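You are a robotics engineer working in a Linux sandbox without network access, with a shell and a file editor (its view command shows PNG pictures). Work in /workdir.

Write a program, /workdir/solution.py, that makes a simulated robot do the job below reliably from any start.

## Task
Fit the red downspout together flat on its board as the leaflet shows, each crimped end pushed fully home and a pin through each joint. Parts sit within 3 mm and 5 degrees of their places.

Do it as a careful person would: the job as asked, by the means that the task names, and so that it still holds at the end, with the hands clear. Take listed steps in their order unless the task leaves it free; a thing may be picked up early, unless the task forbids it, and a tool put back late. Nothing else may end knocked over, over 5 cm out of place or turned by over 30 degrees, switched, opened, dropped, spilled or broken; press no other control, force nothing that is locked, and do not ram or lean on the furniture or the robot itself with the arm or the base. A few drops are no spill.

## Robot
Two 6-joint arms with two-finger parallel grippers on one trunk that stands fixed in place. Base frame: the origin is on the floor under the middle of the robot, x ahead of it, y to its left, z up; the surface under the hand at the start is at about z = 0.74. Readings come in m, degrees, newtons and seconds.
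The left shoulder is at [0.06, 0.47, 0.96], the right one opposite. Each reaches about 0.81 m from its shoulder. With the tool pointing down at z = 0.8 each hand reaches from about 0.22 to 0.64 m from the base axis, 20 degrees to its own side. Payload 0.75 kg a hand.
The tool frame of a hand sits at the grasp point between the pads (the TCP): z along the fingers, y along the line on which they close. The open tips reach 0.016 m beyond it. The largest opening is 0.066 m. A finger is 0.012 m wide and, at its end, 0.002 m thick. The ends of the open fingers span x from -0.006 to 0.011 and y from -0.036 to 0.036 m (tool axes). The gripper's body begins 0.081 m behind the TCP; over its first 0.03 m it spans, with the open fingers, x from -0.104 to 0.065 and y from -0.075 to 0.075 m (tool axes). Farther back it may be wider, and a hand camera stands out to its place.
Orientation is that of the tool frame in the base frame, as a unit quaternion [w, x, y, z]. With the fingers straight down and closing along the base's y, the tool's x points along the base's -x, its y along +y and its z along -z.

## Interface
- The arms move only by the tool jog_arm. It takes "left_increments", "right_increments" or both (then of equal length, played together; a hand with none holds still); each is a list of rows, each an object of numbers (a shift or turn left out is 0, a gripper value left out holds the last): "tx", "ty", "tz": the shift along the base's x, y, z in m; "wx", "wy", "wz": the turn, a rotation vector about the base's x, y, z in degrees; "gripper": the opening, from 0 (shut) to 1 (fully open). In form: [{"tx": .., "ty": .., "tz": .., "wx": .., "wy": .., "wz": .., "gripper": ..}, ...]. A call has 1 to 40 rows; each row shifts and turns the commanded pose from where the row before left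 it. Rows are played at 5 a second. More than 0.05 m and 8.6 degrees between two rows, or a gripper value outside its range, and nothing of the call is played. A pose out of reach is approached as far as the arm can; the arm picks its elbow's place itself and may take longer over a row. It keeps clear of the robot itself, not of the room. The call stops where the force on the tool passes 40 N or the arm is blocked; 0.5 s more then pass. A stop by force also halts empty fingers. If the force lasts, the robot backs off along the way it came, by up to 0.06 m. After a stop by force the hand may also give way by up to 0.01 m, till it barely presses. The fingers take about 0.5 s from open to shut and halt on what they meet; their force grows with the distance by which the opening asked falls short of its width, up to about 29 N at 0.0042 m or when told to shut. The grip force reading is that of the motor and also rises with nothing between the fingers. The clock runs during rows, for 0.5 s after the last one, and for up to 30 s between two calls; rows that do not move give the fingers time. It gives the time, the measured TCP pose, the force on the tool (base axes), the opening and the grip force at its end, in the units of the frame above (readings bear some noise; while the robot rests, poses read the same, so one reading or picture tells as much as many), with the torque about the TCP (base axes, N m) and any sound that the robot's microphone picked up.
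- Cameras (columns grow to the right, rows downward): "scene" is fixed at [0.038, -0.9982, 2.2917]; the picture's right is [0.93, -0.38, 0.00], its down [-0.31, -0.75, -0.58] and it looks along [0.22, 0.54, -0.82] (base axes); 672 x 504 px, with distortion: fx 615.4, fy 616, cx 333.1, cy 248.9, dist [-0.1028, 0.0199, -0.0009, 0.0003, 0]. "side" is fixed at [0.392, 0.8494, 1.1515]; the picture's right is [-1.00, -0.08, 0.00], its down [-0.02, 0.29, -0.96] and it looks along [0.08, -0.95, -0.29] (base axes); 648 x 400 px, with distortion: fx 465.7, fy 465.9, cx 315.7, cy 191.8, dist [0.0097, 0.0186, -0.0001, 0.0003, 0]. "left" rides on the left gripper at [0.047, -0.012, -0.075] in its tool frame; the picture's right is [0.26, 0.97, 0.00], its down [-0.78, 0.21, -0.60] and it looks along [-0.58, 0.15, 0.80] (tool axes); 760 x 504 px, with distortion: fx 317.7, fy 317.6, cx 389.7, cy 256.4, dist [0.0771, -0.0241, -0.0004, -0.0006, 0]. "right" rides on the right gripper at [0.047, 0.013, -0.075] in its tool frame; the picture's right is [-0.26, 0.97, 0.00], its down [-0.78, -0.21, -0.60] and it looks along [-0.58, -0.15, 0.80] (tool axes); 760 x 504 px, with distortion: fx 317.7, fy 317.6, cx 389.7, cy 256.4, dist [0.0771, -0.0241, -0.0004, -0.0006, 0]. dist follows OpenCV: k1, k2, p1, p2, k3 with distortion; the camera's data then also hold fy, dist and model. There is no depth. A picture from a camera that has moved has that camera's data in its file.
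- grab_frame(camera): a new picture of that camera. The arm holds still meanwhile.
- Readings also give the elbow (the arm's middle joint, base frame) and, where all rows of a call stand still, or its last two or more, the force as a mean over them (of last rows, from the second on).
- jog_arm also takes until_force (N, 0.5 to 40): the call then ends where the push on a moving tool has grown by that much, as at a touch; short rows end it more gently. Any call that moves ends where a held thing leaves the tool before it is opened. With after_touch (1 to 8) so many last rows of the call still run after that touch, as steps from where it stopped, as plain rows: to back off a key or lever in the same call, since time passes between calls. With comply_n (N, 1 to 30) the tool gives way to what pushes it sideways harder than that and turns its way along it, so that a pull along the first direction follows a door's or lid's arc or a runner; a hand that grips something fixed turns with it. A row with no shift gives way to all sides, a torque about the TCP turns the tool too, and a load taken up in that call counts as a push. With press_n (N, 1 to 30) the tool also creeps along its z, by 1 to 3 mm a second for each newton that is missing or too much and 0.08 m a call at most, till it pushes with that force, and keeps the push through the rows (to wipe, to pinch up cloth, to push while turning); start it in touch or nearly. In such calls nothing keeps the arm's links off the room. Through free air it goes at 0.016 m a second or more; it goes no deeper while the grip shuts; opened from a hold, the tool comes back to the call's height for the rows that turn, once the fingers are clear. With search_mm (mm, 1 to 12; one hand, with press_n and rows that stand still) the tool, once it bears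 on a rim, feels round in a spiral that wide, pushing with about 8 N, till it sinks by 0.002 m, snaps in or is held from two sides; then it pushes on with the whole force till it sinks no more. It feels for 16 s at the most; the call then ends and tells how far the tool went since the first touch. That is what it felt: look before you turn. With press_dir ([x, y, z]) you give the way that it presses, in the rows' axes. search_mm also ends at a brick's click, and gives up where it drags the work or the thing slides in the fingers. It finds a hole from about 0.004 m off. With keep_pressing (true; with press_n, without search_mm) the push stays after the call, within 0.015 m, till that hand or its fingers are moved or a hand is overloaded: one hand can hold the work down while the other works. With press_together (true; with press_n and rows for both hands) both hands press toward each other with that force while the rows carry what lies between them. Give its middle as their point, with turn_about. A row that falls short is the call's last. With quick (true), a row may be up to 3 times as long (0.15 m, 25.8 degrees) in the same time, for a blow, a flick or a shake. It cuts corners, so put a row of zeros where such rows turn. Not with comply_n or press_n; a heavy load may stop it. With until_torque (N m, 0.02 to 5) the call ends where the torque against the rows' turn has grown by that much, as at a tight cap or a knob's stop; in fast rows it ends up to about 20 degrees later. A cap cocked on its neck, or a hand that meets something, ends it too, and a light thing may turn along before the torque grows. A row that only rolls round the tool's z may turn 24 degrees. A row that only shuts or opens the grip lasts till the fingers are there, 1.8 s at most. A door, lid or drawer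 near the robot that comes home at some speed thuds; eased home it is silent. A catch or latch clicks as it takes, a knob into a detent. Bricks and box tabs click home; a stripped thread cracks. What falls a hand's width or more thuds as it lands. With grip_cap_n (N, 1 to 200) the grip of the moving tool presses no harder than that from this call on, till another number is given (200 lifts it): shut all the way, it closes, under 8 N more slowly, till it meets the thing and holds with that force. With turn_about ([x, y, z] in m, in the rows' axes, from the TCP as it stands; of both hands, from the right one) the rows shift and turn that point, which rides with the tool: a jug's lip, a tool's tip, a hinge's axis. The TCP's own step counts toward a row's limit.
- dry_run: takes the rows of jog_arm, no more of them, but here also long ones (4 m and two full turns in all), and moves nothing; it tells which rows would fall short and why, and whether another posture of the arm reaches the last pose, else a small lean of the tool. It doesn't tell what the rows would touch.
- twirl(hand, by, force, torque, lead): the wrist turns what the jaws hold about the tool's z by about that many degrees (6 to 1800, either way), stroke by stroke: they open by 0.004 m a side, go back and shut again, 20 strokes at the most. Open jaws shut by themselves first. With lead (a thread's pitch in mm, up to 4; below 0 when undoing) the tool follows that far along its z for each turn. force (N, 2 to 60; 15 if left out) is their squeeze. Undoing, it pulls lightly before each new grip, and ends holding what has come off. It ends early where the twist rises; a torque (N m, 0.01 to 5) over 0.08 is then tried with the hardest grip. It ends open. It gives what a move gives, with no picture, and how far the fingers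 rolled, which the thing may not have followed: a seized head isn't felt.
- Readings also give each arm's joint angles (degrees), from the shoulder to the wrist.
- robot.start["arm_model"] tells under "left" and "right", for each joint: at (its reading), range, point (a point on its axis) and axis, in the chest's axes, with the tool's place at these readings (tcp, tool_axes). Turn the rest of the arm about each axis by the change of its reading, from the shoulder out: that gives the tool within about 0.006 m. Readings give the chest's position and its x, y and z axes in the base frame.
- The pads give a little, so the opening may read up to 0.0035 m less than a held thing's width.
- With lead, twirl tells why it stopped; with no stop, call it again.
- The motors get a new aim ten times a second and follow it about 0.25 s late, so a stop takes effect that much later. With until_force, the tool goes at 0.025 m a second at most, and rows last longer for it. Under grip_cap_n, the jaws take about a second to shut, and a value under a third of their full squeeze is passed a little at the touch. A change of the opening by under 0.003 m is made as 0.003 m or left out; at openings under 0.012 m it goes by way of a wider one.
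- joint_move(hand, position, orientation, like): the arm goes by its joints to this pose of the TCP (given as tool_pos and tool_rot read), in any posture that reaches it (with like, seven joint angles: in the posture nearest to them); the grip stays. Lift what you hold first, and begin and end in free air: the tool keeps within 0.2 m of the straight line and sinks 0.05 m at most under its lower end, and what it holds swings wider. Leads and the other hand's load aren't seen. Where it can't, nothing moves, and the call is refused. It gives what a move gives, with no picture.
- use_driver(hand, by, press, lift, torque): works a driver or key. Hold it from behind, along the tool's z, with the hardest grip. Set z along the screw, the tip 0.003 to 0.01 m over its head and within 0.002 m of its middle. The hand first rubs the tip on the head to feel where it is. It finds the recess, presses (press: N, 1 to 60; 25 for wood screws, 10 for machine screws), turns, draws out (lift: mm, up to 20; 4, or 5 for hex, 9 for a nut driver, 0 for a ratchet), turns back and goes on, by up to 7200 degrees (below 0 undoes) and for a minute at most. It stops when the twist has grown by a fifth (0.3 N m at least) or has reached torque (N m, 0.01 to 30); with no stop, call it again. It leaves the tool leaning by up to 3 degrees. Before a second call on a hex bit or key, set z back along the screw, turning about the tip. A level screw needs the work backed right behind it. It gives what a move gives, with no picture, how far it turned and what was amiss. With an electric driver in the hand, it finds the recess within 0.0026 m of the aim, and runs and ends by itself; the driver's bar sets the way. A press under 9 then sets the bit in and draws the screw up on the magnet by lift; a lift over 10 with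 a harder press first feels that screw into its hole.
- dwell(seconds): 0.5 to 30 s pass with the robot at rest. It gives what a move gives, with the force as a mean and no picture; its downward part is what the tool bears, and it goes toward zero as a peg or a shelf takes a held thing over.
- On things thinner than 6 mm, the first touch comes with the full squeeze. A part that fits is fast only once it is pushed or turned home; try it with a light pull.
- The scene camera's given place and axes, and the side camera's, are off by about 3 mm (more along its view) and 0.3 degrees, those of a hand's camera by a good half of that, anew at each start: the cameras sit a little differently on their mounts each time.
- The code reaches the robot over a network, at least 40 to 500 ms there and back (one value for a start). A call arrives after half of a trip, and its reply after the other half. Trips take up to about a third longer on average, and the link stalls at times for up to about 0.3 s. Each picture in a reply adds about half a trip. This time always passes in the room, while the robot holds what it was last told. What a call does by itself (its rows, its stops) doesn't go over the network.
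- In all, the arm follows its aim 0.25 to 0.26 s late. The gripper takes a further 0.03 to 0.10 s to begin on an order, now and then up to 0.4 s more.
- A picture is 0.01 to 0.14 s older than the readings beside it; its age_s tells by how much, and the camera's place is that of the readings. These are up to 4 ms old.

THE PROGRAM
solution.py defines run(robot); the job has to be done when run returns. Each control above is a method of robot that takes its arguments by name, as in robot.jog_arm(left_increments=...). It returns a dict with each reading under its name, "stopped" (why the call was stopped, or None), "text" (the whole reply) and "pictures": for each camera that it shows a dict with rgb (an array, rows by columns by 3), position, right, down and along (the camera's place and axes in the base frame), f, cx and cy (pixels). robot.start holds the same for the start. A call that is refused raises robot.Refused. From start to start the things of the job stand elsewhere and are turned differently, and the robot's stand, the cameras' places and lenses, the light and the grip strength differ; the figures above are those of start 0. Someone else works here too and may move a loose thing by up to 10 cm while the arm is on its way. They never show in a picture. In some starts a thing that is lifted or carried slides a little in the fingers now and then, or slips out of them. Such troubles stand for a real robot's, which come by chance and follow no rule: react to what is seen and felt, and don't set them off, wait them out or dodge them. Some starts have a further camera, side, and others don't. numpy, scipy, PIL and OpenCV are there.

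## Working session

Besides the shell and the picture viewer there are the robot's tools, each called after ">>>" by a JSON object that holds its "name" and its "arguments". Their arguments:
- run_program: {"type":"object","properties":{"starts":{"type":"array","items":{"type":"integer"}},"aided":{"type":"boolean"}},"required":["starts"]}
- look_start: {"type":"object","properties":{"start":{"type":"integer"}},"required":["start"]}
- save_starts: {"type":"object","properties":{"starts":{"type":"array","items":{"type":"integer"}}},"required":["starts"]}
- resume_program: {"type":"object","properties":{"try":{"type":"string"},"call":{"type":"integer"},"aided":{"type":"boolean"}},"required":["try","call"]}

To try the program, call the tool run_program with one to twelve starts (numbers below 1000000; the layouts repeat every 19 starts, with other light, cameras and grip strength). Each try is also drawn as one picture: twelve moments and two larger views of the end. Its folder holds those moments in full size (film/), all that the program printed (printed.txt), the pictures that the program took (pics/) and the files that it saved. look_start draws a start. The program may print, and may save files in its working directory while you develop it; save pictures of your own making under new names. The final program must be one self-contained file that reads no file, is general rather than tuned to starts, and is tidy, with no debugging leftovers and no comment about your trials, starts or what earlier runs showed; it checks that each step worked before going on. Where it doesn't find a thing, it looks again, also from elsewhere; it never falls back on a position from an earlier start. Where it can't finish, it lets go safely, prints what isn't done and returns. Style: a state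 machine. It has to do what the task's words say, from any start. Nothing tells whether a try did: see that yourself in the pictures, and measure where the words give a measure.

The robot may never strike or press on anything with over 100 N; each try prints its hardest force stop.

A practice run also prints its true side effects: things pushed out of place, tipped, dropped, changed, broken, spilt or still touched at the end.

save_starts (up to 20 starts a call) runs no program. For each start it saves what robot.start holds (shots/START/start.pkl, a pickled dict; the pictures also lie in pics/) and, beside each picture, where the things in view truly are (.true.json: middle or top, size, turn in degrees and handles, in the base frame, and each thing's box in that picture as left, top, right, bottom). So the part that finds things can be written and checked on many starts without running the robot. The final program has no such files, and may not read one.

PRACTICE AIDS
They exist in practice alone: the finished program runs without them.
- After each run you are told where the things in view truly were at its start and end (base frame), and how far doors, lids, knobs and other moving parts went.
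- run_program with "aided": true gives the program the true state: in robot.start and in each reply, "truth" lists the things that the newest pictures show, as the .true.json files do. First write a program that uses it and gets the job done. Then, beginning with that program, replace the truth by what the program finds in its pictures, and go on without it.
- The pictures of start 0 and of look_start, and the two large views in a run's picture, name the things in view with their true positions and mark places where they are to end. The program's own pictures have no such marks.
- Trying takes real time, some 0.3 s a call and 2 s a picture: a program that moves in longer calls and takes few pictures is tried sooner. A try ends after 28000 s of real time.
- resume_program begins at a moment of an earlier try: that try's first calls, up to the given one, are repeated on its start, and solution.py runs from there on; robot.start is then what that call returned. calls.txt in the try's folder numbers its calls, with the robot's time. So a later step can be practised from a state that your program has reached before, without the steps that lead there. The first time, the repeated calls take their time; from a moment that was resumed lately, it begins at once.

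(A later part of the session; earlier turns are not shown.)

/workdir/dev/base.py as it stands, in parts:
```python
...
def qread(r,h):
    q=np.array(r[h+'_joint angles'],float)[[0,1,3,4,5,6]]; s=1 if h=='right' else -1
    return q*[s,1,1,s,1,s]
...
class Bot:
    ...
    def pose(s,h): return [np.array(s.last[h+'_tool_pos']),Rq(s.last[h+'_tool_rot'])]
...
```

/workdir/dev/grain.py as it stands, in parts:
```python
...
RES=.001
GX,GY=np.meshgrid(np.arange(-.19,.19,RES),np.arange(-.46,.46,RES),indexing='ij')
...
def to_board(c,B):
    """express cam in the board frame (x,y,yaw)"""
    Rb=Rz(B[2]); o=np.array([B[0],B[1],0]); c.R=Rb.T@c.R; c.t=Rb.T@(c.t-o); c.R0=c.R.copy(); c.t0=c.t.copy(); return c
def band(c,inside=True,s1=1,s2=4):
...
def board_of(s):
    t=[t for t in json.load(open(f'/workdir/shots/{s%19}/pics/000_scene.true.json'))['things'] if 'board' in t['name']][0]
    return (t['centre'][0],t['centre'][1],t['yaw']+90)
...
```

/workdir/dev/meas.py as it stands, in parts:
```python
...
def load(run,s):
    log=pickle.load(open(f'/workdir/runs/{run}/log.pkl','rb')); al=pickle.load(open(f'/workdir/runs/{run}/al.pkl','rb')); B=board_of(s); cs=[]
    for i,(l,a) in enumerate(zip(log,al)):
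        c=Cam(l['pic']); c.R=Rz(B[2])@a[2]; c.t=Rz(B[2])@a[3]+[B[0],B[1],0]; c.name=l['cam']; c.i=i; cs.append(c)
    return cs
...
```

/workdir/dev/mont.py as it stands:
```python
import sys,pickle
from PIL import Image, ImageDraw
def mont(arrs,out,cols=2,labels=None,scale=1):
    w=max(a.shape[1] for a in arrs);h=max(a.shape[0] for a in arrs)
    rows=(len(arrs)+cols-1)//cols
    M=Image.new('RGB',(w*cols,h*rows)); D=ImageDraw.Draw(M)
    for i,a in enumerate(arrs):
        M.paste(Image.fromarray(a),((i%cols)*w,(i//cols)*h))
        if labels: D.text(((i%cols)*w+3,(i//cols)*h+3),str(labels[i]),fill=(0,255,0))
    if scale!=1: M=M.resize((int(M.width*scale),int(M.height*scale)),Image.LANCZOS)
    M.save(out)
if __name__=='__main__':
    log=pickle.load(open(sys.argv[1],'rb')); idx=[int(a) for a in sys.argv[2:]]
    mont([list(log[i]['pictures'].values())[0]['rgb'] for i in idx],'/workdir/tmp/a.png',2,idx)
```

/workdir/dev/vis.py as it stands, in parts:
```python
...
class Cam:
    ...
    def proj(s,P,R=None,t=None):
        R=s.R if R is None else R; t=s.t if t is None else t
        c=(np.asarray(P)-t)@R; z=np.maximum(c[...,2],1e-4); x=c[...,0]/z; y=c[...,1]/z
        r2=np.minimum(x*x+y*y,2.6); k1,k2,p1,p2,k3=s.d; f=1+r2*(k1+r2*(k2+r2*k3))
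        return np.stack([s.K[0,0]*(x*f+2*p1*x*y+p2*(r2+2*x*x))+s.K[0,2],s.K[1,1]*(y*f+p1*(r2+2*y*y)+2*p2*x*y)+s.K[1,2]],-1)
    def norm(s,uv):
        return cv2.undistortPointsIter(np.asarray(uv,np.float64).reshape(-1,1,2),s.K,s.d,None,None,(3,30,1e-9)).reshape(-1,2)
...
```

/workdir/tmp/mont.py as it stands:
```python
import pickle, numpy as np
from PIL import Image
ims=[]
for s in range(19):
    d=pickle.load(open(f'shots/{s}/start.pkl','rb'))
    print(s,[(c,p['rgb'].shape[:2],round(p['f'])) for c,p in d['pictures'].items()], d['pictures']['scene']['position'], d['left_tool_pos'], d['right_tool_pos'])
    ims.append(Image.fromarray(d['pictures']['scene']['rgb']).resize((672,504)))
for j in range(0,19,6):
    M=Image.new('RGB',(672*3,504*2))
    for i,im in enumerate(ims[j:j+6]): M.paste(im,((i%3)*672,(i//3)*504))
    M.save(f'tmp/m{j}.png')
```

```bash
cd /workdir; cat > tmp/t.py <<'E'
import sys; sys.path.insert(0,'/workdir/dev')
from meas import *
import time
run,s='004_start14',14
log=pickle.load(open(f'runs/{run}/log.pkl','rb')); cs=load(run,s); B=board_of(s)
sift=cv2.SIFT_create(contrastThreshold=.03,edgeThreshold=30)
F=[]
t0=time.time()
ims=[]
for i in list(range(1,9))+list(range(37,45)):
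    c=to_board(Cam(log[i]['pic']),B); Bd,M,foot=band(c,False,1,6)
    im=np.clip(128+Bd*50,0,255).astype(np.uint8); ims.append(np.dstack([im]*3))
    kp=sift.detect(im,cv2.erode(M.astype(np.uint8),np.ones((7,7),np.uint8)))
    kp=list({k.pt:cv2.KeyPoint(*k.pt,k.size,0,k.response,k.octave) for k in kp}.values())
    kp,de=sift.compute(im,kp)
    P=np.array([[GX[0,0]+k.pt[1]*RES,GY[0,0]+k.pt[0]*RES,ZB] for k in kp]); uv=c.proj(P)
    F.append((P,cs[i].hit(uv),de))
print(time.time()-t0,[len(f[0]) for f in F])
for i in range(16):
    row=[]
    for j in range(16):
        if i==j: row.append('    -  '); continue
        D=((F[i][2]**2).sum(1)[:,None]+(F[j][2]**2).sum(1)[None]-2*F[i][2]@F[j][2].T); D[np.linalg.norm(F[i][0][:,None]-F[j][0][None],axis=2)>.08]=1e9
        o=np.argsort(D,1)[:,:2]; r=np.arange(len(D)); g=(D[r,o[:,0]]<.64*D[r,o[:,1]])&(D.argmin(0)[o[:,0]]==r)
        e=np.linalg.norm(F[i][1][g]-F[j][1][o[g,0]],axis=1); row.append('%3d/%3d'%((e<.002).sum(),g.sum()))
    print(' '.join(row))
mont(ims[:8],'tmp/a.png',2)
E
python tmp/t.py
```

```text
2.3112339973449707 [768, 814, 925, 1375, 694, 1077, 726, 996, 1731, 1811, 1117, 1131, 1580, 616, 1123, 1194]
    -   117/156  42/ 63   0/  8  53/ 87  41/ 68 103/142  48/ 89   5/  8   4/ 18   0/  0   0/  9   0/  5   0/  0   0/ 10   0/  0
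116/155     -    62/ 92   3/ 11  70/107  64/103 101/143  57/ 90   4/ 18  18/ 42   0/  0   0/  8   0/  8   0/  0   2/ 10   0/  0
 47/ 80  71/103     -    37/ 60  71/109 122/184  96/133  41/ 77  14/ 36  22/ 61   2/  9   6/ 20  10/ 23   0/  2  13/ 25   6/ 15
  1/  5   1/  7  42/ 76     -     5/ 11  11/ 26   1/  8   9/ 30 111/168 125/189  36/ 84 103/146  94/162  17/ 49 127/180  89/143
 51/ 76  68/109  75/102   5/  9     -   100/148  82/122  43/ 92   1/ 10   2/ 20   0/  3   0/  5   0/  7   0/  0   0/  8   0/  0
 43/ 73  71/114 138/191  12/ 33 111/171     -    95/145  78/147   0/ 21  48/ 86   0/  2   0/  9   0/  6   0/  0   2/ 23   0/  1
101/141  96/134  95/127   2/ 13  73/112  81/122     -    33/ 61   1/ 12  20/ 40   0/  2   0/  8   0/  5   0/  0   1/  9   0/  0
 56/ 99  62/ 97  33/ 64   9/ 26  55/112  71/135  36/ 68     -     1/ 14  30/ 81   0/  9   0/  9   0/  5   0/  0   0/ 14   0/  1
  1/  5   3/  9  14/ 50 114/201   2/ 14   2/ 20   2/  9   0/ 16     -   271/382 137/192 228/292 333/439 128/181 256/356 185/266
  7/ 26  17/ 40  30/ 67 119/185   2/ 19  39/ 75  20/ 33  36/ 73 265/376     -    51/ 90 213/292 192/294   0/ 23 223/307 186/246
  0/  1   0/  0   3/ 17  28/ 66   0/  0   0/  1   0/  2   0/  1 133/177  55/ 88     -    72/106 144/201  75/108  50/ 95  63/102
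  0/  7   0/  5   4/ 30 103/160   0/  6   1/ 11   0/  8   0/ 14 223/287 208/269  69/112     -   153/224  31/ 48 302/386 132/169
  0/  1   0/  4  14/ 37  98/184   0/  6   0/  9   0/  5   0/  8 345/455 208/314 130/192 156/241     -   120/164 189/279 196/279
  0/  0   0/  0   0/  5  18/ 45   0/  0   0/  0   0/  0   0/  0 120/162   1/ 11  68/103  26/ 42 128/169     -     4/ 16  52/ 88
  0/  3   0/  3  13/ 34 120/185   0/  7   2/ 11   0/  4   0/ 19 250/331 224/309  46/ 87 310/408 177/246   6/ 21     -   123/156
  0/  0   0/  0   8/ 23  76/124   0/  0   0/  1   0/  1   0/  7 194/260 179/231  57/ 92 134/175 201/274  46/ 71 125/159     -  
```

View /workdir/tmp/a.png

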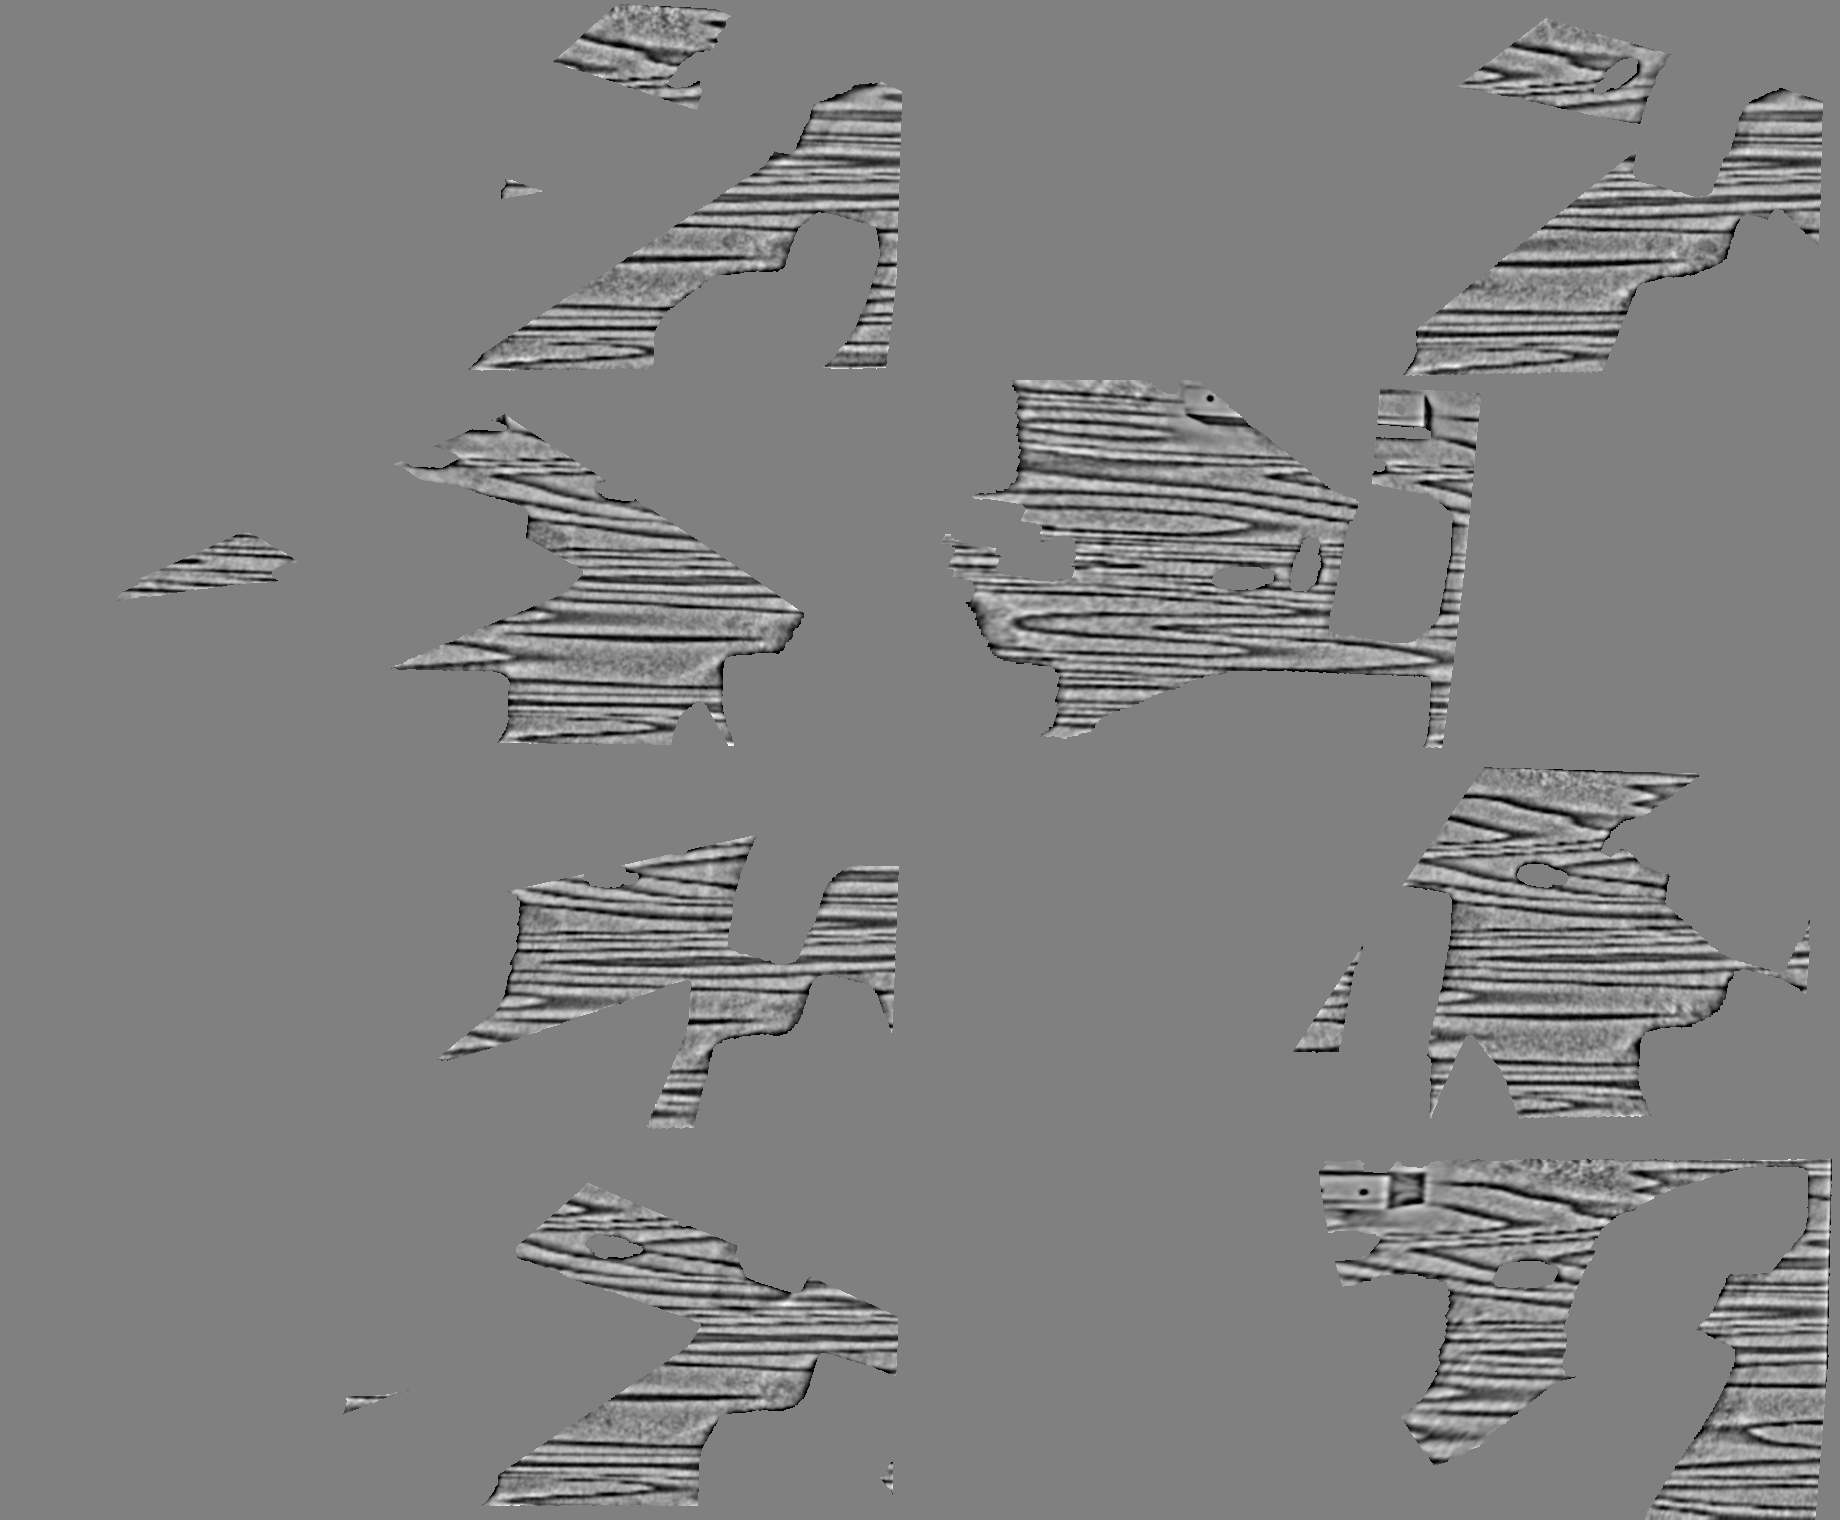

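```bash
cd /workdir; mkdir -p src; cat > src/a_geom.py <<'E'
import cv2
import numpy as np
from scipy.spatial.transform import Rotation

# ---------------------------------------------------------------- geometry
# Lengths are in metres and angles in degrees. A pose is a pair (position, rotation matrix).

UP = np.array([0.0, 0.0, 1.0])
DOWN = np.diag([-1.0, 1.0, -1.0])


def rot_y(a):
    c, s = np.cos(np.radians(a)), np.sin(np.radians(a))
    return np.array([[c, 0, s], [0, 1, 0], [-s, 0, c]])


def rot_z(a):
    c, s = np.cos(np.radians(a)), np.sin(np.radians(a))
    return np.array([[c, -s, 0], [s, c, 0], [0, 0, 1]])


def to_matrix(turn):
    return Rotation.from_rotvec(np.array(turn, float), degrees=True).as_matrix()


def to_turn(matrix):
    return Rotation.from_matrix(matrix).as_rotvec(degrees=True)


def wrap(a):
    return (a + 180) % 360 - 180


def heading(v):
    return np.degrees(np.arctan2(v[1], v[0]))


def along(yaw):
    return rot_z(yaw)[:, 0]


def unit(v):
    return np.asarray(v, float) / np.linalg.norm(v)


def attitude(yaw, lean=0.0, roll=0.0):
    """Fingers down, then leaning out towards yaw, then rolled about themselves."""
    return rot_z(yaw) @ rot_y(-lean) @ DOWN @ rot_z(roll)


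def blend(a, b, t):
    return a[0] + (b[0] - a[0]) * t, to_matrix(to_turn(b[1] @ a[1].T) * t) @ a[1]


E
cat > src/b_arm.py <<'E'
# ---------------------------------------------------------------- the arms

SIDES = {'left': 1, 'right': -1}
UPPER_ARM = np.array([0.0595, 0.0, 0.3])
FOREARM = 0.3
WRIST_TO_TCP = 0.1998
CAMERA_PLACE = np.array([0.04715, -0.01248, -0.07538])     # on the left hand, in tool axes
CAMERA_AXES = np.array([[0.2557, 0.9668, 0.0], [-0.7757, 0.2052, -0.5968], [-0.577, 0.1526, 0.8024]]).T
# Spread of the errors of an arm: joint zeros, base shift, base tilt, camera shift, camera turn.
ERROR_SPREAD = np.array([2.0] * 6 + [0.004, 0.004, 0.01] + [0.25] * 2 + [0.002] * 3 + [0.2] * 3)


class Arm:
    """Kinematics of one arm. 'Read' poses are the robot's own, 'true' ones are corrected."""

    def __init__(self, side):
        self.side, self.sign = side, SIDES[side]
        self.shoulder = np.array([0.06, 0.47 * self.sign, 0.96])
        mirror = np.diag([1.0, self.sign, 1.0])
        axes = mirror @ CAMERA_AXES @ np.diag([self.sign, 1.0, 1.0])
        self.mount = mirror @ CAMERA_PLACE, Rotation.from_matrix(axes).as_matrix()
        self.errors = np.zeros(len(ERROR_SPREAD))

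    def read_pose(self, q):
        r = rot_z(q[0]) @ rot_y(q[1])
        p = self.shoulder + r @ UPPER_ARM
        r = r @ rot_y(q[2])
        p = p + r[:, 2] * FOREARM
        r = r @ rot_z(q[3]) @ rot_y(q[4]) @ rot_z(q[5])
        return p + r[:, 2] * WRIST_TO_TCP, r

    def read_joints(self, pose):
        """Joint angles for a read pose, or None out of reach."""
        w = pose[0] - pose[1][:, 2] * WRIST_TO_TCP - self.shoulder
        d, upper = np.linalg.norm(w), np.linalg.norm(UPPER_ARM)
        if not 0.15 < d < upper + FOREARM - 1e-5:
            return None
        crank = np.degrees(np.arctan2(UPPER_ARM[0], UPPER_ARM[2]))
        q0 = heading(w)
        q1 = np.degrees(np.arccos(w[2] / d) - np.arccos((upper**2 + d * d - FOREARM**2) / (2 * upper * d))) - crank
        q2 = 180 - np.degrees(np.arccos((upper**2 + FOREARM**2 - d * d) / (2 * upper * FOREARM))) + crank
        m = (rot_z(q0) @ rot_y(q1 + q2)).T @ pose[1]
        q4 = np.degrees(np.arccos(np.clip(m[2, 2], -1, 1)))
        return np.array([q0, q1, q2, heading(m[:, 2]), q4, heading((-m[2, 0], m[2, 1]))])

    def true_pose(self, q, errors=None):
        e = self.errors if errors is None else errors
        p, r = self.read_pose(q + e[:6])
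        tilt = to_matrix([e[9], e[10], 0])
        return self.shoulder + e[6:9] + tilt @ (p - self.shoulder), tilt @ r

    def joints(self, pose):
        """Joint readings at which the tool truly has this pose, or None out of reach."""
        e = self.errors
        tilt = to_matrix([e[9], e[10], 0]).T
        q = self.read_joints((self.shoulder + tilt @ (pose[0] - self.shoulder - e[6:9]), tilt @ pose[1]))
        return None if q is None else q - e[:6]

    def camera_pose(self, q, errors=None):
        e = self.errors if errors is None else errors
        p, r = self.true_pose(q, e)
        return p + r @ (self.mount[0] + e[11:14]), r @ to_matrix(e[14:17]) @ self.mount[1]


E
cat > src/c_view.py <<'E'
# ---------------------------------------------------------------- pictures and calibration

BOARD_Z = 0.752                       # heights are counted so that the board's top lies here
AREA = np.array([[0.2, -0.64], [0.76, 0.64]])


def grid(area, step, z):
    x, y = np.meshgrid(np.arange(area[0][0], area[1][0], step), np.arange(area[0][1], area[1][1], step), indexing='ij')
    return np.stack([x, y, np.full_like(x, z)], -1)


def blur(image, sigma):
    return cv2.GaussianBlur(image, (0, 0), sigma)


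def erode(mask, size):
    return cv2.erode(mask.astype(np.uint8), np.ones((size, size), np.uint8), borderValue=0) > 0


class View:
    """A picture from a hand's camera, with the camera's true pose."""

    def __init__(self, arm, picture):
        self.arm, self.rgb = arm, picture['rgb']
        self.lens = np.array([[picture['f'], 0, picture['cx']], [0, picture.get('fy', picture['f']), picture['cy']], [0, 0, 1]])
        self.dist = np.array(picture.get('dist', np.zeros(5)), float)
        axes = Rotation.from_matrix(np.array([picture[k] for k in ('right', 'down', 'along')]).T).as_matrix()
        r = axes @ arm.mount[1].T
        self.q = arm.read_joints((picture['position'] - r @ arm.mount[0], r))
        self.place, self.axes = arm.camera_pose(self.q)
        smooth = np.log(blur(self.rgb.astype(np.float32), 1.0) + 2)
        self.redness, self.yellowness = smooth[..., 0] - smooth[..., 1], smooth[..., 1] - smooth[..., 2]
        self.wood = ((self.redness > 0.03) & (self.redness < np.minimum(0.42, 0.95 * self.yellowness))
                     & (self.yellowness > 0.18) & (smooth[..., 1] > np.log(45)))

    def project(self, points):
        """Pixels of points; those behind or far beside the camera land outside the picture."""
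        c = (points - self.place) @ self.axes
        depth = np.maximum(c[..., 2], 1e-4)
        x, y = c[..., 0] / depth, c[..., 1] / depth
        r2 = np.minimum(x * x + y * y, 2.6)
        k1, k2, p1, p2, k3 = self.dist
        f = 1 + r2 * (k1 + r2 * (k2 + r2 * k3))
        u = x * f + 2 * p1 * x * y + p2 * (r2 + 2 * x * x)
        v = y * f + 2 * p2 * x * y + p1 * (r2 + 2 * y * y)
        return np.stack([self.lens[0, 0] * u + self.lens[0, 2], self.lens[1, 1] * v + self.lens[1, 2]], -1)

    def sample(self, image, points, outside=0.0):
        uv = np.clip(self.project(points), -1e4, 1e4).astype(np.float32)
        flat = uv.reshape(-1, uv.shape[-2], 2)
        out = cv2.remap(np.asarray(image, np.float32), flat, None, cv2.INTER_LINEAR, borderValue=(outside,) * 4)
        return out.reshape(uv.shape[:-1] + image.shape[2:])

    def grain(self):
        """Marks in the board's wood grain: places, descriptions, rays and how sharply each is fixed."""
        step = 0.001
        points = grid(AREA, step, BOARD_Z)
        footprint = ((points - self.place)**2).sum(-1) / (self.place[2] - BOARD_Z) / self.lens[0, 0]
        seen = ((self.sample(erode(self.wood, 5), points) > 0.99) & (footprint < 0.003)).astype(np.float32)
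        shade = self.sample(np.log(self.rgb.astype(np.float32).sum(2) + 3), points)

        def mean(image, sigma):
            return blur(image * seen, sigma) / (blur(seen, sigma) + 1e-6)

        band = mean(shade, 1) - mean(shade, 6)
        band = np.clip(band / np.sqrt(mean(band * band, 14) + 0.004**2), -2.5, 2.5) * seen
        image = (128 + 50 * band).astype(np.uint8)
        sift = cv2.SIFT_create(contrastThreshold=0.03, edgeThreshold=30)
        found = {k.pt: k for k in sift.detect(image, erode(seen, 9).astype(np.uint8)) if k.size < 20}
        marks = [cv2.KeyPoint(*k.pt, k.size, 0, k.response, k.octave) for k in found.values()]
        if len(marks) < 20:
            return None
        marks, looks = sift.compute(image, marks)
        cell = np.array([k.pt[::-1] for k in marks])
        places = np.c_[AREA[0] + (cell - 0.25) * step, np.full(len(cell), BOARD_Z)]
        gx, gy = np.gradient(blur(band, 1))
        i, j = cell.round().astype(int).T
        tensor = np.stack([blur(g, 3)[i, j] for g in (gx * gx, gx * gy, gx * gy, gy * gy)], -1).reshape(-1, 2, 2)
        tensor = tensor / np.trace(tensor, axis1=1, axis2=2)[:, None, None] + 0.04 * np.eye(2)
        spread = np.array([0.0002 + 0.00004 * k.size for k in marks]) + 0.1 * footprint[i, j]
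        return places, looks, (places - self.place) @ self.axes, tensor / spread[:, None, None]**2


def match_grain(views, reach):
    """Pairs of marks that show the same spot of the board: views, rays and weight of each."""
    grains = [(i, g) for i, g in enumerate(v.grain() for v in views) if g is not None]
    pairs = []
    for n, (i, a) in enumerate(grains):
        for j, b in grains[:n]:
            cost = (a[1]**2).sum(1)[:, None] + (b[1]**2).sum(1) - 2 * a[1] @ b[1].T
            gap = np.hypot(a[0][:, None, 0] - b[0][:, 0], a[0][:, None, 1] - b[0][:, 1])
            cost[gap > max(reach, 0.04)] = 1e9
            rows, best = np.arange(len(cost)), cost.argmin(1)
            two = np.partition(cost, 1, axis=1)
            good = (two[:, 0] < 0.6 * two[:, 1]) & (two[:, 0] < 9e4) & (cost.argmin(0)[best] == rows) & (gap[rows, best] < reach)
            if good.sum() >= 12:
                pairs.append((i, j, a[2][good], b[2][best[good]], (a[3][good] + b[3][best[good]]) / 4))
    return pairs


def board_hits(view, rays):
    """Where rays meet the board, and how that changes with a shift and turn of the camera."""
    r = rays @ view.axes.T
    d = r * ((BOARD_Z - view.place[2]) / r[:, 2])[:, None]
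    g = np.zeros((len(r), 2, 3))
    g[:, 0, 0] = g[:, 1, 1] = 1
    g[:, :, 2] = -r[:, :2] / r[:, 2:]
    return (view.place + d)[:, :2], np.concatenate([g, np.radians(np.cross(d[:, None], g))], 2)


def adjust(arms, views, pairs, scales):
    """Fits the arms' errors so that all views agree on the grain. Returns each view's agreeing marks."""
    size, count = len(ERROR_SPREAD), len(views)
    spread = np.r_[np.tile(ERROR_SPREAD, len(arms)), np.tile([0.0002] * 3 + [0.03] * 3, count)]
    x = np.r_[np.concatenate([a.errors for a in arms]), np.zeros(6 * count)]
    for scale in scales:
        chain = np.zeros((6 * count, len(x)))
        for i, view in enumerate(views):
            first, own = size * arms.index(view.arm), size * len(arms) + 6 * i
            p, r = view.arm.camera_pose(view.q)
            for k, nudge in enumerate(np.diag(ERROR_SPREAD * 0.01)):
                p2, r2 = view.arm.camera_pose(view.q, view.arm.errors + nudge)
                chain[6 * i:6 * i + 6, first + k] = np.r_[p2 - p, to_turn(r2 @ r.T)] / nudge[k]
            chain[6 * i:6 * i + 6, own:own + 6] = np.eye(6)
            view.place, view.axes = p + x[own:own + 3], to_matrix(x[own + 3:own + 6]) @ r
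        normal, pull, agree = np.zeros((6 * count, 6 * count)), np.zeros(6 * count), np.zeros((count, count))
        for i, j, rays_i, rays_j, weight in pairs:
            (a, da), (b, db) = board_hits(views[i], rays_i), board_hits(views[j], rays_j)
            miss = np.einsum('ni,nij,nj->n', a - b, weight, a - b)
            slope = np.concatenate([da, -db], 2)
            weighed = weight @ slope / ((1 + miss / scale**2)**2 * scale**2)[:, None, None]
            at = np.r_[6 * i:6 * i + 6, 6 * j:6 * j + 6]
            normal[np.ix_(at, at)] += np.einsum('nia,nib->ab', weighed, slope)
            pull[at] += np.einsum('nia,ni->a', weighed, b - a)
            agree[i, j] = agree[j, i] = (miss < 4).sum()
        information = chain.T @ normal @ chain + np.diag(spread**-2)
        x += np.linalg.solve(information, chain.T @ pull - x / spread**2)
        for k, arm in enumerate(arms):
            arm.errors = x[size * k:size * k + size].copy()
    return agree


def calibrate(arms, views):
    adjust(arms, views, match_grain(views, 0.12), np.geomspace(100, 2, 30))
    return adjust(arms, views, match_grain(views, 0.004), [4, 3] + [2] * 6)


E
cat > dev/lib.py <<'E'
import glob,pickle,json,sys,time
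exec(''.join(open(f).read() for f in sorted(glob.glob('/workdir/src/[a-y]_*.py'))))
np.set_printoptions(precision=4,suppress=True,linewidth=200)
sys.path.insert(0,'/workdir/dev')
from mont import mont
E
cat > tmp/t.py <<'E'
import sys; sys.path.insert(0,'/workdir/dev')
from lib import *
import meas
for run,s in(('004_start14',14),('004_start9',9)):
  log=pickle.load(open(f'runs/{run}/log.pkl','rb')); cs=meas.load(run,s); al=pickle.load(open(f'runs/{run}/al.pkl','rb'))
  for o in (0,8,16,24):
    arms={h:Arm(h) for h in SIDES}; idx=list(range(1+o,9+o))+list(range(37+o,45+o))
    views=[View(arms[log[i]['cam']],log[i]['pic']) for i in idx]
    t0=time.time(); ag=calibrate(list(arms.values()),views); print(run,o,time.time()-t0,ag.sum(1).astype(int),ag[:8,8:].sum())
    P=[];Q=[];W=[]
    for i in range(1,73):
        if al[i][0]<.8: continue
        v=View(arms[log[i]['cam']],log[i]['pic']); c=cs[i]; m=v.arm.mount; t=-m[1].T@m[0]
        P.append(v.place+v.axes@t); Q.append(c.t+c.R@t); W.append(to_turn(v.axes@c.R.T))
    P,Q,W=map(np.array,(P,Q,W)); a,b=P-P.mean(0),Q-Q.mean(0); th=np.degrees(np.arctan2((b[:,0]*a[:,1]-b[:,1]*a[:,0]).sum(),(a[:,:2]*b[:,:2]).sum()))
    E=(a-b@rot_z(th).T)*1e3; print('   gauge',th,(P-Q).mean(0)*1e3,'rms',E.std(0),'max',abs(E).max(0),'rot',np.sqrt(((W-[0,0,th])**2).mean(0)))
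    for a in arms.values(): print('   ',a.errors[:6].round(2),(a.errors[6:9]*1e3).round(1),a.errors[9:11].round(2),(a.errors[11:14]*1e3).round(1),a.errors[14:].round(2))
E
python tmp/t.py
```

```text
004_start14 0 14.835208892822266 [ 461  556  566  919  485  639  579  250 2011 1712  820 1518 1832  507 1558 1301] 919.0
   gauge 0.10908051637976604 [-3.5607  1.4423  0.4394] rms [0.1953 0.3816 0.3655] max [0.5114 0.9667 0.9403] rot [0.0689 0.0462 0.0457]
    [-0.31  0.27  0.23  1.69  0.86 -2.68] [ 0.4 -2.2  1.2] [ 0.02 -0.22] [ 0.6 -1.2  1.3] [-0.14 -0.11 -0.02]
    [ 1.1  -0.08 -0.11 -3.13  0.29  2.3 ] [-0.4  2.2 -1. ] [-0.22  0.08] [-3.3 -0.   1.8] [0.02 0.05 0.02]
004_start14 8 14.228991270065308 [1836 1415  305 2020 1200 1751  571 1003 1359  429 1948  325 1771 1763 1955 1713] 3631.0
   gauge 0.11672957217481152 [-3.1346  1.4955  0.3893] rms [0.244  0.5019 0.3737] max [0.7354 0.9547 1.1054] rot [0.0705 0.0361 0.0392]
    [-0.28  0.3   0.29  1.73  0.71 -2.63] [ 0.2 -2.3  1.7] [ 0.02 -0.21] [ 0.4 -0.8  1.3] [-0.12 -0.11 -0.02]
    [ 1.07 -0.04 -0.14 -3.16  0.3   2.3 ] [-0.2  2.3 -0.5] [-0.18  0.11] [-3.2 -0.1  2.2] [0.04 0.03 0.02]
004_start14 16 14.452657222747803 [ 544 1160  397  482  949  455  433  962 1772 1636  565 1390 1847  722 1602 1822] 1258.0
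   gauge 0.12133963523834472 [-3.2034  1.5375  0.2949] rms [0.2719 0.3627 0.3496] max [0.7202 0.7811 0.8152] rot [0.0832 0.0357 0.0445]
    [-0.27  0.23  0.16  1.66  0.91 -2.58] [ 0.2 -2.6  0.6] [ 0.1  -0.26] [ 0.7 -0.6  1.3] [-0.08 -0.11 -0.02]
    [ 1.03  0.09 -0.09 -3.12  0.21  2.24] [-0.2  2.6  0. ] [-0.18  0.04] [-3.1  0.1  2.2] [0.02 0.02 0.01]
004_start14 24 13.59192419052124 [ 487  672  345  892  819  749  180  732  748 1217 1791 1600 1407 1676 1522 1255] 1242.0
   gauge 0.15977466122913064 [-3.3059  1.9376  0.0776] rms [0.2187 0.3146 0.3685] max [0.6021 0.6496 0.9161] rot [0.0569 0.0402 0.0381]
    [-0.27  0.14  0.31  1.73  0.78 -2.66] [ 0.2 -2.3  1.5] [ 0.07 -0.15] [ 0.6 -0.9  1.9] [-0.1  -0.14 -0.02]
    [ 1.12  0.03 -0.2  -3.11  0.29  2.28] [-0.2  2.3 -0.4] [-0.25  0.09] [-3.3  0.2  2.3] [0.05 0.02 0.01]
004_start9 0 16.87864375114441 [ 393  461  661  863  608  817  388  169 1028  599  499 1027  830  308  830  775] 1402.0
   gauge -0.5843073580645044 [ 0.2138 -2.9184  0.1581] rms [0.2858 0.3876 0.236 ] max [0.9942 1.1718 0.5997] rot [0.0388 0.0489 0.026 ]
    [-1.27  0.36 -0.43  2.32 -1.18  1.52] [-0.3 -1.1  0.6] [ 0.05 -0.1 ] [ 0.8  1.8 -1.9] [-0.09  0.18 -0.  ]
    [-0.36  0.04  0.08 -0.53  1.03 -2.18] [ 0.3  1.1 -0.5] [ 0.01 -0.13] [-0.3  1.3 -1. ] [-0.01 -0.09 -0.03]
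004_start9 8 18.991066932678223 [1455 1479  439 1977 1833 1756  575 1152 1336 1018  989  598  410  172 1251   80] 3094.0
   gauge -0.5739359652136686 [ 0.6166 -2.8157  0.1582] rms [0.2159 0.3995 0.2502] max [0.8158 1.4166 0.7217] rot [0.053  0.0425 0.0265]
    [-1.27  0.52 -0.73  2.36 -0.97  1.5 ] [-0.6 -0.8 -0.2] [ 0.01 -0.1 ] [ 0.9  1.8 -2.1] [-0.12  0.18 -0.  ]
    [-0.34  0.13 -0.   -0.53  1.06 -2.17] [ 0.6  0.8 -0.5] [ 0.05 -0.13] [-0.4  1.5 -1.1] [ 0.01 -0.08 -0.03]
004_start9 16 17.647751808166504 [177 832 325 528 667 629 154 326 758 886 806 529 594 785 235 773] 858.0
   gauge -0.5465385190888498 [-0.0636 -2.7129  0.1426] rms [0.3373 0.4234 0.336 ] max [1.7938 1.1228 0.722 ] rot [0.0692 0.0588 0.0268]
    [-1.33  0.5  -0.46  2.38 -1.22  1.43] [-0.5 -0.5  1.2] [ 0.05 -0.05] [ 1.1  1.4 -2.4] [-0.13  0.12  0.  ]
    [-0.24 -0.02  0.13 -0.51  1.   -2.11] [0.5 0.5 0.4] [-0.02 -0.1 ] [-0.6  1.2 -0.1] [-0.03 -0.12 -0.03]
004_start9 24 16.89702320098877 [1055  524 1857  238 1732  215 1165  829  967  310 1409  258  324 1091  948  108] 2441.0
   gauge -0.6120156693627982 [ 0.6206 -3.1951  0.413 ] rms [0.2531 0.4074 0.2429] max [0.7259 1.1916 0.8586] rot [0.052  0.0588 0.0298]
    [-1.3   0.53 -0.75  2.35 -0.97  1.5 ] [-0.4 -1.  -0.5] [ 0.07 -0.15] [ 1.   2.  -2.5] [-0.08  0.16 -0.  ]
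    [-0.38 -0.04  0.05 -0.55  1.03 -2.17] [ 0.4  1.  -0.1] [-0.08 -0.03] [-0.2  1.2 -1.2] [-0.03 -0.13 -0.03]
```

```bash
cd /workdir; cat > tmp/t.py <<'E'
import sys; sys.path.insert(0,'/workdir/dev')
from lib import *
import base
def torq(q):
    R=rot_z(q[0])@rot_y(q[1]); e=R@[.0595,0,.3]; R2=R@rot_y(q[2]); w=e+R2@[0,0,.3]; R4=R2@rot_z(q[3]); R5=R4@rot_y(q[4]); R6=R5@rot_z(q[5])
    ms=[(.8,e*.6,1),(.6,e+(w-e)*.55,2),(.9,w+R6@[0,0,.09],5)]
    ax=[np.array([0,0,1.]),R[:,1],R[:,1],R2[:,2],R4[:,1],R5[:,2]]; pt=[0*e,0*e,e,w,w,w]
    return np.array([sum(ax[j]@np.cross(p-pt[j],[0,0,-9.81*m]) for m,p,k in ms if k>=j) for j in range(6)])
for run in('004_start14','004_start9'):
  mv=pickle.load(open(f'runs/{run}/moves.pkl','rb'))
  for h in SIDES:
    a=Arm(h); M=[m for m in mv if m['h']==h]; D=[]
    for m0,m in zip(M,M[1:]):
        qc=a.read_joints(m['cmd']); path=np.array([a.read_joints(blend(m0['cmd'],m['cmd'],t)) for t in np.linspace(0,1,40)])
        s=np.zeros(6); hb=np.array([.3,.55,.5,.15,.15,.15]); 
        for d in np.diff(path,axis=0): s=np.clip(s+d/hb,-1,1)
        D.append((base.qread(m['r'],h)-qc,s,torq(qc),(path[-1]-path[-2])*39/len(base.Bot.rows(type('B',(),{'cmd':{h:m0['cmd']}})(),h,*m['cmd']))))
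    E,S,T,V=map(np.array,zip(*D)); print(run,h)
    for j in range(6):
        out=[]
        for F in (np.c_[np.ones(len(E)),S[:,j]],np.c_[np.ones(len(E)),S[:,j],T[:,j],S[:,j]*abs(T[:,j])],np.c_[np.ones(len(E)),S[:,j],T[:,j],S[:,j]*abs(T[:,j]),V[:,j]]):
            x=np.linalg.lstsq(F,E[:,j],rcond=1e-4)[0]; out.append('%s %.3f'%(x.round(3),(F@x-E[:,j]).std()))
        print('  ',j,'T %.1f..%.1f'%(T[:,j].min(),T[:,j].max()),' | '.join(out))
E
python tmp/t.py; cat runs/006_start9/printed.txt | head -50
```

```text
004_start14 left
   0 T 0.0..0.0 [ 0.157 -0.134] 0.266 | [ 0.157 -0.134  0.     0.   ] 0.266 | [ 0.151 -0.167  0.     0.     0.012] 0.265
   1 T 1.6..8.6 [ 0.523 -0.246] 0.740 | [-0.931 -0.216  0.259 -0.052] 0.582 | [-1.079 -0.055  0.296 -0.043 -0.068] 0.563
   2 T 3.0..3.8 [-0.404 -0.202] 1.010 | [ 5.013 -0.293 -1.544  0.008] 0.963 | [ 5.563 -0.015 -1.724 -0.013 -0.041] 0.947
   3 T -0.1..0.2 [-0.508  0.033] 0.830 | [-0.504 -0.061 -2.797  1.739] 0.815 | [-0.582 -0.163 -1.255 -7.931  0.155] 0.764
   4 T -0.3..0.5 [0.789 0.222] 1.003 | [ 0.673  0.33   1.117 -0.048] 0.986 | [ 0.746  0.684  0.843 -0.631 -0.093] 0.946
   5 T -0.0..0.0 [ 0.113 -0.146] 0.820 | [ 0.113 -0.146 -0.     0.   ] 0.820 | [ 0.135 -0.512 -0.     0.     0.047] 0.784
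004_start14 right
   0 T 0.0..0.0 [-0.609 -0.165] 0.553 | [-0.609 -0.165  0.     0.   ] 0.553 | [-0.608 -0.226  0.     0.     0.025] 0.552
   1 T 2.4..9.0 [ 0.019 -0.369] 0.742 | [-1.384  0.422  0.283 -0.189] 0.638 | [-1.349  0.369  0.273 -0.207  0.053] 0.629
   2 T 3.1..3.8 [-0.148 -0.495] 1.079 | [ 0.342  1.533 -0.152 -0.589] 1.076 | [ 0.692  1.616 -0.245 -0.642  0.023] 1.073
   3 T -0.1..0.1 [ 0.927 -0.02 ] 1.476 | [  0.806  -0.51  -21.656   4.693] 1.308 | [  0.821  -0.412 -11.859  43.331  -0.35 ] 1.158
   4 T -0.2..0.4 [ 1.243 -0.35 ] 1.151 | [ 1.222 -0.576  0.707  1.705] 1.137 | [ 1.142 -0.745  1.052  1.931  0.054] 1.128
   5 T -0.0..0.0 [-0.632 -0.231] 1.529 | [-0.632 -0.231 -0.     0.   ] 1.529 | [-0.653 -0.548 -0.     0.     0.045] 1.514
004_start9 left
   0 T 0.0..0.0 [ 0.35  -0.114] 0.524 | [ 0.35  -0.114  0.     0.   ] 0.524 | [ 0.305 -0.389  0.     0.     0.1  ] 0.445
   1 T 0.7..8.5 [-0.617 -0.242] 0.672 | [-0.998  0.488  0.11  -0.165] 0.573 | [-0.971  1.056  0.136 -0.207 -0.104] 0.531
   2 T 2.9..3.8 [ 0.831 -0.759] 0.878 | [ 4.407  0.592 -1.03  -0.397] 0.850 | [ 3.774  2.817 -0.926 -0.886 -0.12 ] 0.760
   3 T -0.1..0.3 [-0.642  0.052] 0.942 | [ -0.698   0.206 -17.67  -21.16 ] 0.919 | [ -0.728   0.38  -23.895 -22.486  -0.137] 0.892
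   4 T -0.3..0.4 [ 0.731 -0.24 ] 1.121 | [ 0.57   0.189  2.013 -1.975] 1.044 | [ 0.649  0.412  1.675 -2.164 -0.082] 1.023
   5 T -0.0..0.0 [ 0.682 -0.099] 0.867 | [ 0.682 -0.099 -0.     0.   ] 0.867 | [ 0.671 -0.205 -0.    -0.     0.014] 0.864
004_start9 right
   0 T 0.0..0.0 [ 0.02  -0.331] 0.590 | [ 0.02  -0.331  0.     0.   ] 0.590 | [ 0.032 -0.408  0.     0.     0.03 ] 0.587
   1 T 1.6..8.9 [ 0.218 -0.246] 0.858 | [-1.684 -0.11   0.396 -0.11 ] 0.572 | [-1.646 -0.143  0.388 -0.113  0.015] 0.571
   2 T 3.0..4.0 [-0.829 -0.506] 1.147 | [-2.545 -0.453  0.496 -0.01 ] 1.142 | [-1.604 -0.862  0.262 -0.023  0.085] 1.090
   3 T -0.2..0.1 [ 0.599 -0.222] 1.691 | [  0.551   0.189 -30.728 -39.303] 1.636 | [  0.706   0.502 -28.123 -22.399  -0.288] 1.468
   4 T -0.3..0.4 [ 1.541 -0.514] 1.059 | [ 1.527 -0.32  -0.183 -1.203] 1.052 | [ 1.529 -0.315 -0.192 -1.197 -0.002] 1.052
   5 T -0.0..0.0 [ 0.046 -0.333] 1.771 | [ 0.046 -0.333 -0.     0.   ] 1.771 | [-0.012  0.685 -0.     0.    -0.136] 1.649
arrive [ 0.35 -0.53  0.01 -0.76  0.45  0.24] [-0.7  1.4  4.1] 6.2
dwell [ 0.36 -0.47  0.08 -0.92  0.29  0.46] [-0.7  1.   3.4] 7.7
dwell [ 0.38 -0.41  0.04 -0.96  0.37  0.5 ] [-0.8  1.1  3. ] 9.3
dwell [ 0.4  -0.45  0.11 -0.95  0.34  0.37] [-0.9  1.4  2.9] 10.9
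dwell [ 0.41 -0.44  0.16 -0.95  0.29  0.39] [-0.9  1.5  2.6] 12.4
dwell [ 0.42 -0.39  0.16 -1.    0.34  0.42] [-1.1  1.6  2.1] 14.1
dwell [ 0.42 -0.4   0.23 -1.    0.28  0.42] [-1.2  1.7  1.8] 15.8
dwell [ 0.43 -0.39  0.27 -1.    0.24  0.44] [-1.2  1.8  1.6] 17.3
dwell [ 0.43 -0.31  0.15 -0.91  0.42  0.39] [-1.1  2.   1.4] 18.8
dwell [ 0.44 -0.3   0.18 -0.92  0.38  0.4 ] [-1.1  2.1  1.2] 20.4
dwell [ 0.44 -0.29  0.2  -0.92  0.35  0.4 ] [-1.1  2.1  1. ] 22.0
zero [ 0.44 -0.31  0.25 -0.92  0.31  0.41] [-1.2  2.2  0.9] 23.3
zero [ 0.45 -0.24  0.21 -0.96  0.4   0.44] [-1.3  2.2  0.5] 24.7
zero [ 0.45 -0.23  0.22 -0.96  0.38  0.44] [-1.3  2.2  0.4] 26.1
zero [ 0.45 -0.23  0.23 -0.96  0.37  0.44] [-1.3  2.2  0.3] 27.3
zero [ 0.46 -0.23  0.25 -0.96  0.35  0.45] [-1.3  2.3  0.2] 28.6
zero [ 0.46 -0.22  0.27 -0.96  0.31  0.45] [-1.3  2.3  0. ] 29.9
zero [ 0.46 -0.19  0.25 -0.96  0.31  0.44] [-1.2  2.2 -0.1] 31.2
zero [ 0.46 -0.18  0.26 -0.96  0.29  0.44] [-1.2  2.2 -0.2] 32.4
zero [ 0.46 -0.18  0.26 -0.96  0.29  0.44] [-1.2  2.2 -0.2] 33.7
zero [ 0.49 -0.12  0.16 -1.03  0.44  0.62] [-1.2  2.3 -0.3] 35.0
other [ 0.49 -0.12  0.17 -1.03  0.42  0.62] [-1.2  2.3 -0.4] 36.2
other [ 0.49 -0.11  0.18 -1.03  0.41  0.62] [-1.2  2.3 -0.5] 37.6
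other [ 0.49 -0.1   0.19 -1.03  0.39  0.62] [-1.2  2.3 -0.6] 38.9
other [ 0.5  -0.11  0.21 -1.03  0.38  0.63] [-1.2  2.4 -0.6] 40.1
other [ 0.5  -0.19  0.3  -1.03  0.36  0.63] [-1.5  2.6 -0.5] 41.4
pic [0.4164 0.2239 0.9908]
pic [0.4165 0.2239 0.9907]
pic [0.4165 0.2239 0.9907]
pic [0.4165 0.224  0.9906]
pic [0.4165 0.224  0.9905]
tiny [ 0.51 -0.17  0.36 -1.04  0.29  0.64] [-1.5  2.7 -0.9] 49.2
tiny [ 0.51 -0.18  0.39 -1.04  0.26  0.64] [-1.6  2.7 -1. ] 50.5
tiny [ 0.49 -0.18  0.41 -1.03  0.25  0.62] [-1.7  2.6 -1.1] 51.8
tiny [ 0.51 -0.14  0.52 -1.   -0.    0.62] [-1.3  2.7 -1.8] 53.1
tiny [ 0.51 -0.17  0.61 -1.   -0.08  0.62] [-1.5  2.8 -2.1] 54.3
tiny [ 0.53 -0.12  0.55 -1.04  0.05  0.66] [-1.6  2.9 -2.2] 55.5
tiny [ 0.5  -0.16  0.61 -1.03  0.03  0.63] [-1.9  2.8 -2.2] 56.8
tiny [ 0.49 -0.17  0.64 -1.03  0.01  0.62] [-2.   2.8 -2.3] 58.1
tiny [ 0.48 -0.17  0.69 -1.03 -0.03  0.61] [-2.1  2.8 -2.5] 59.4
tiny [ 0.48 -0.17  0.69 -1.03 -0.03  0.61] [-2.1  2.8 -2.5] 60.8
```

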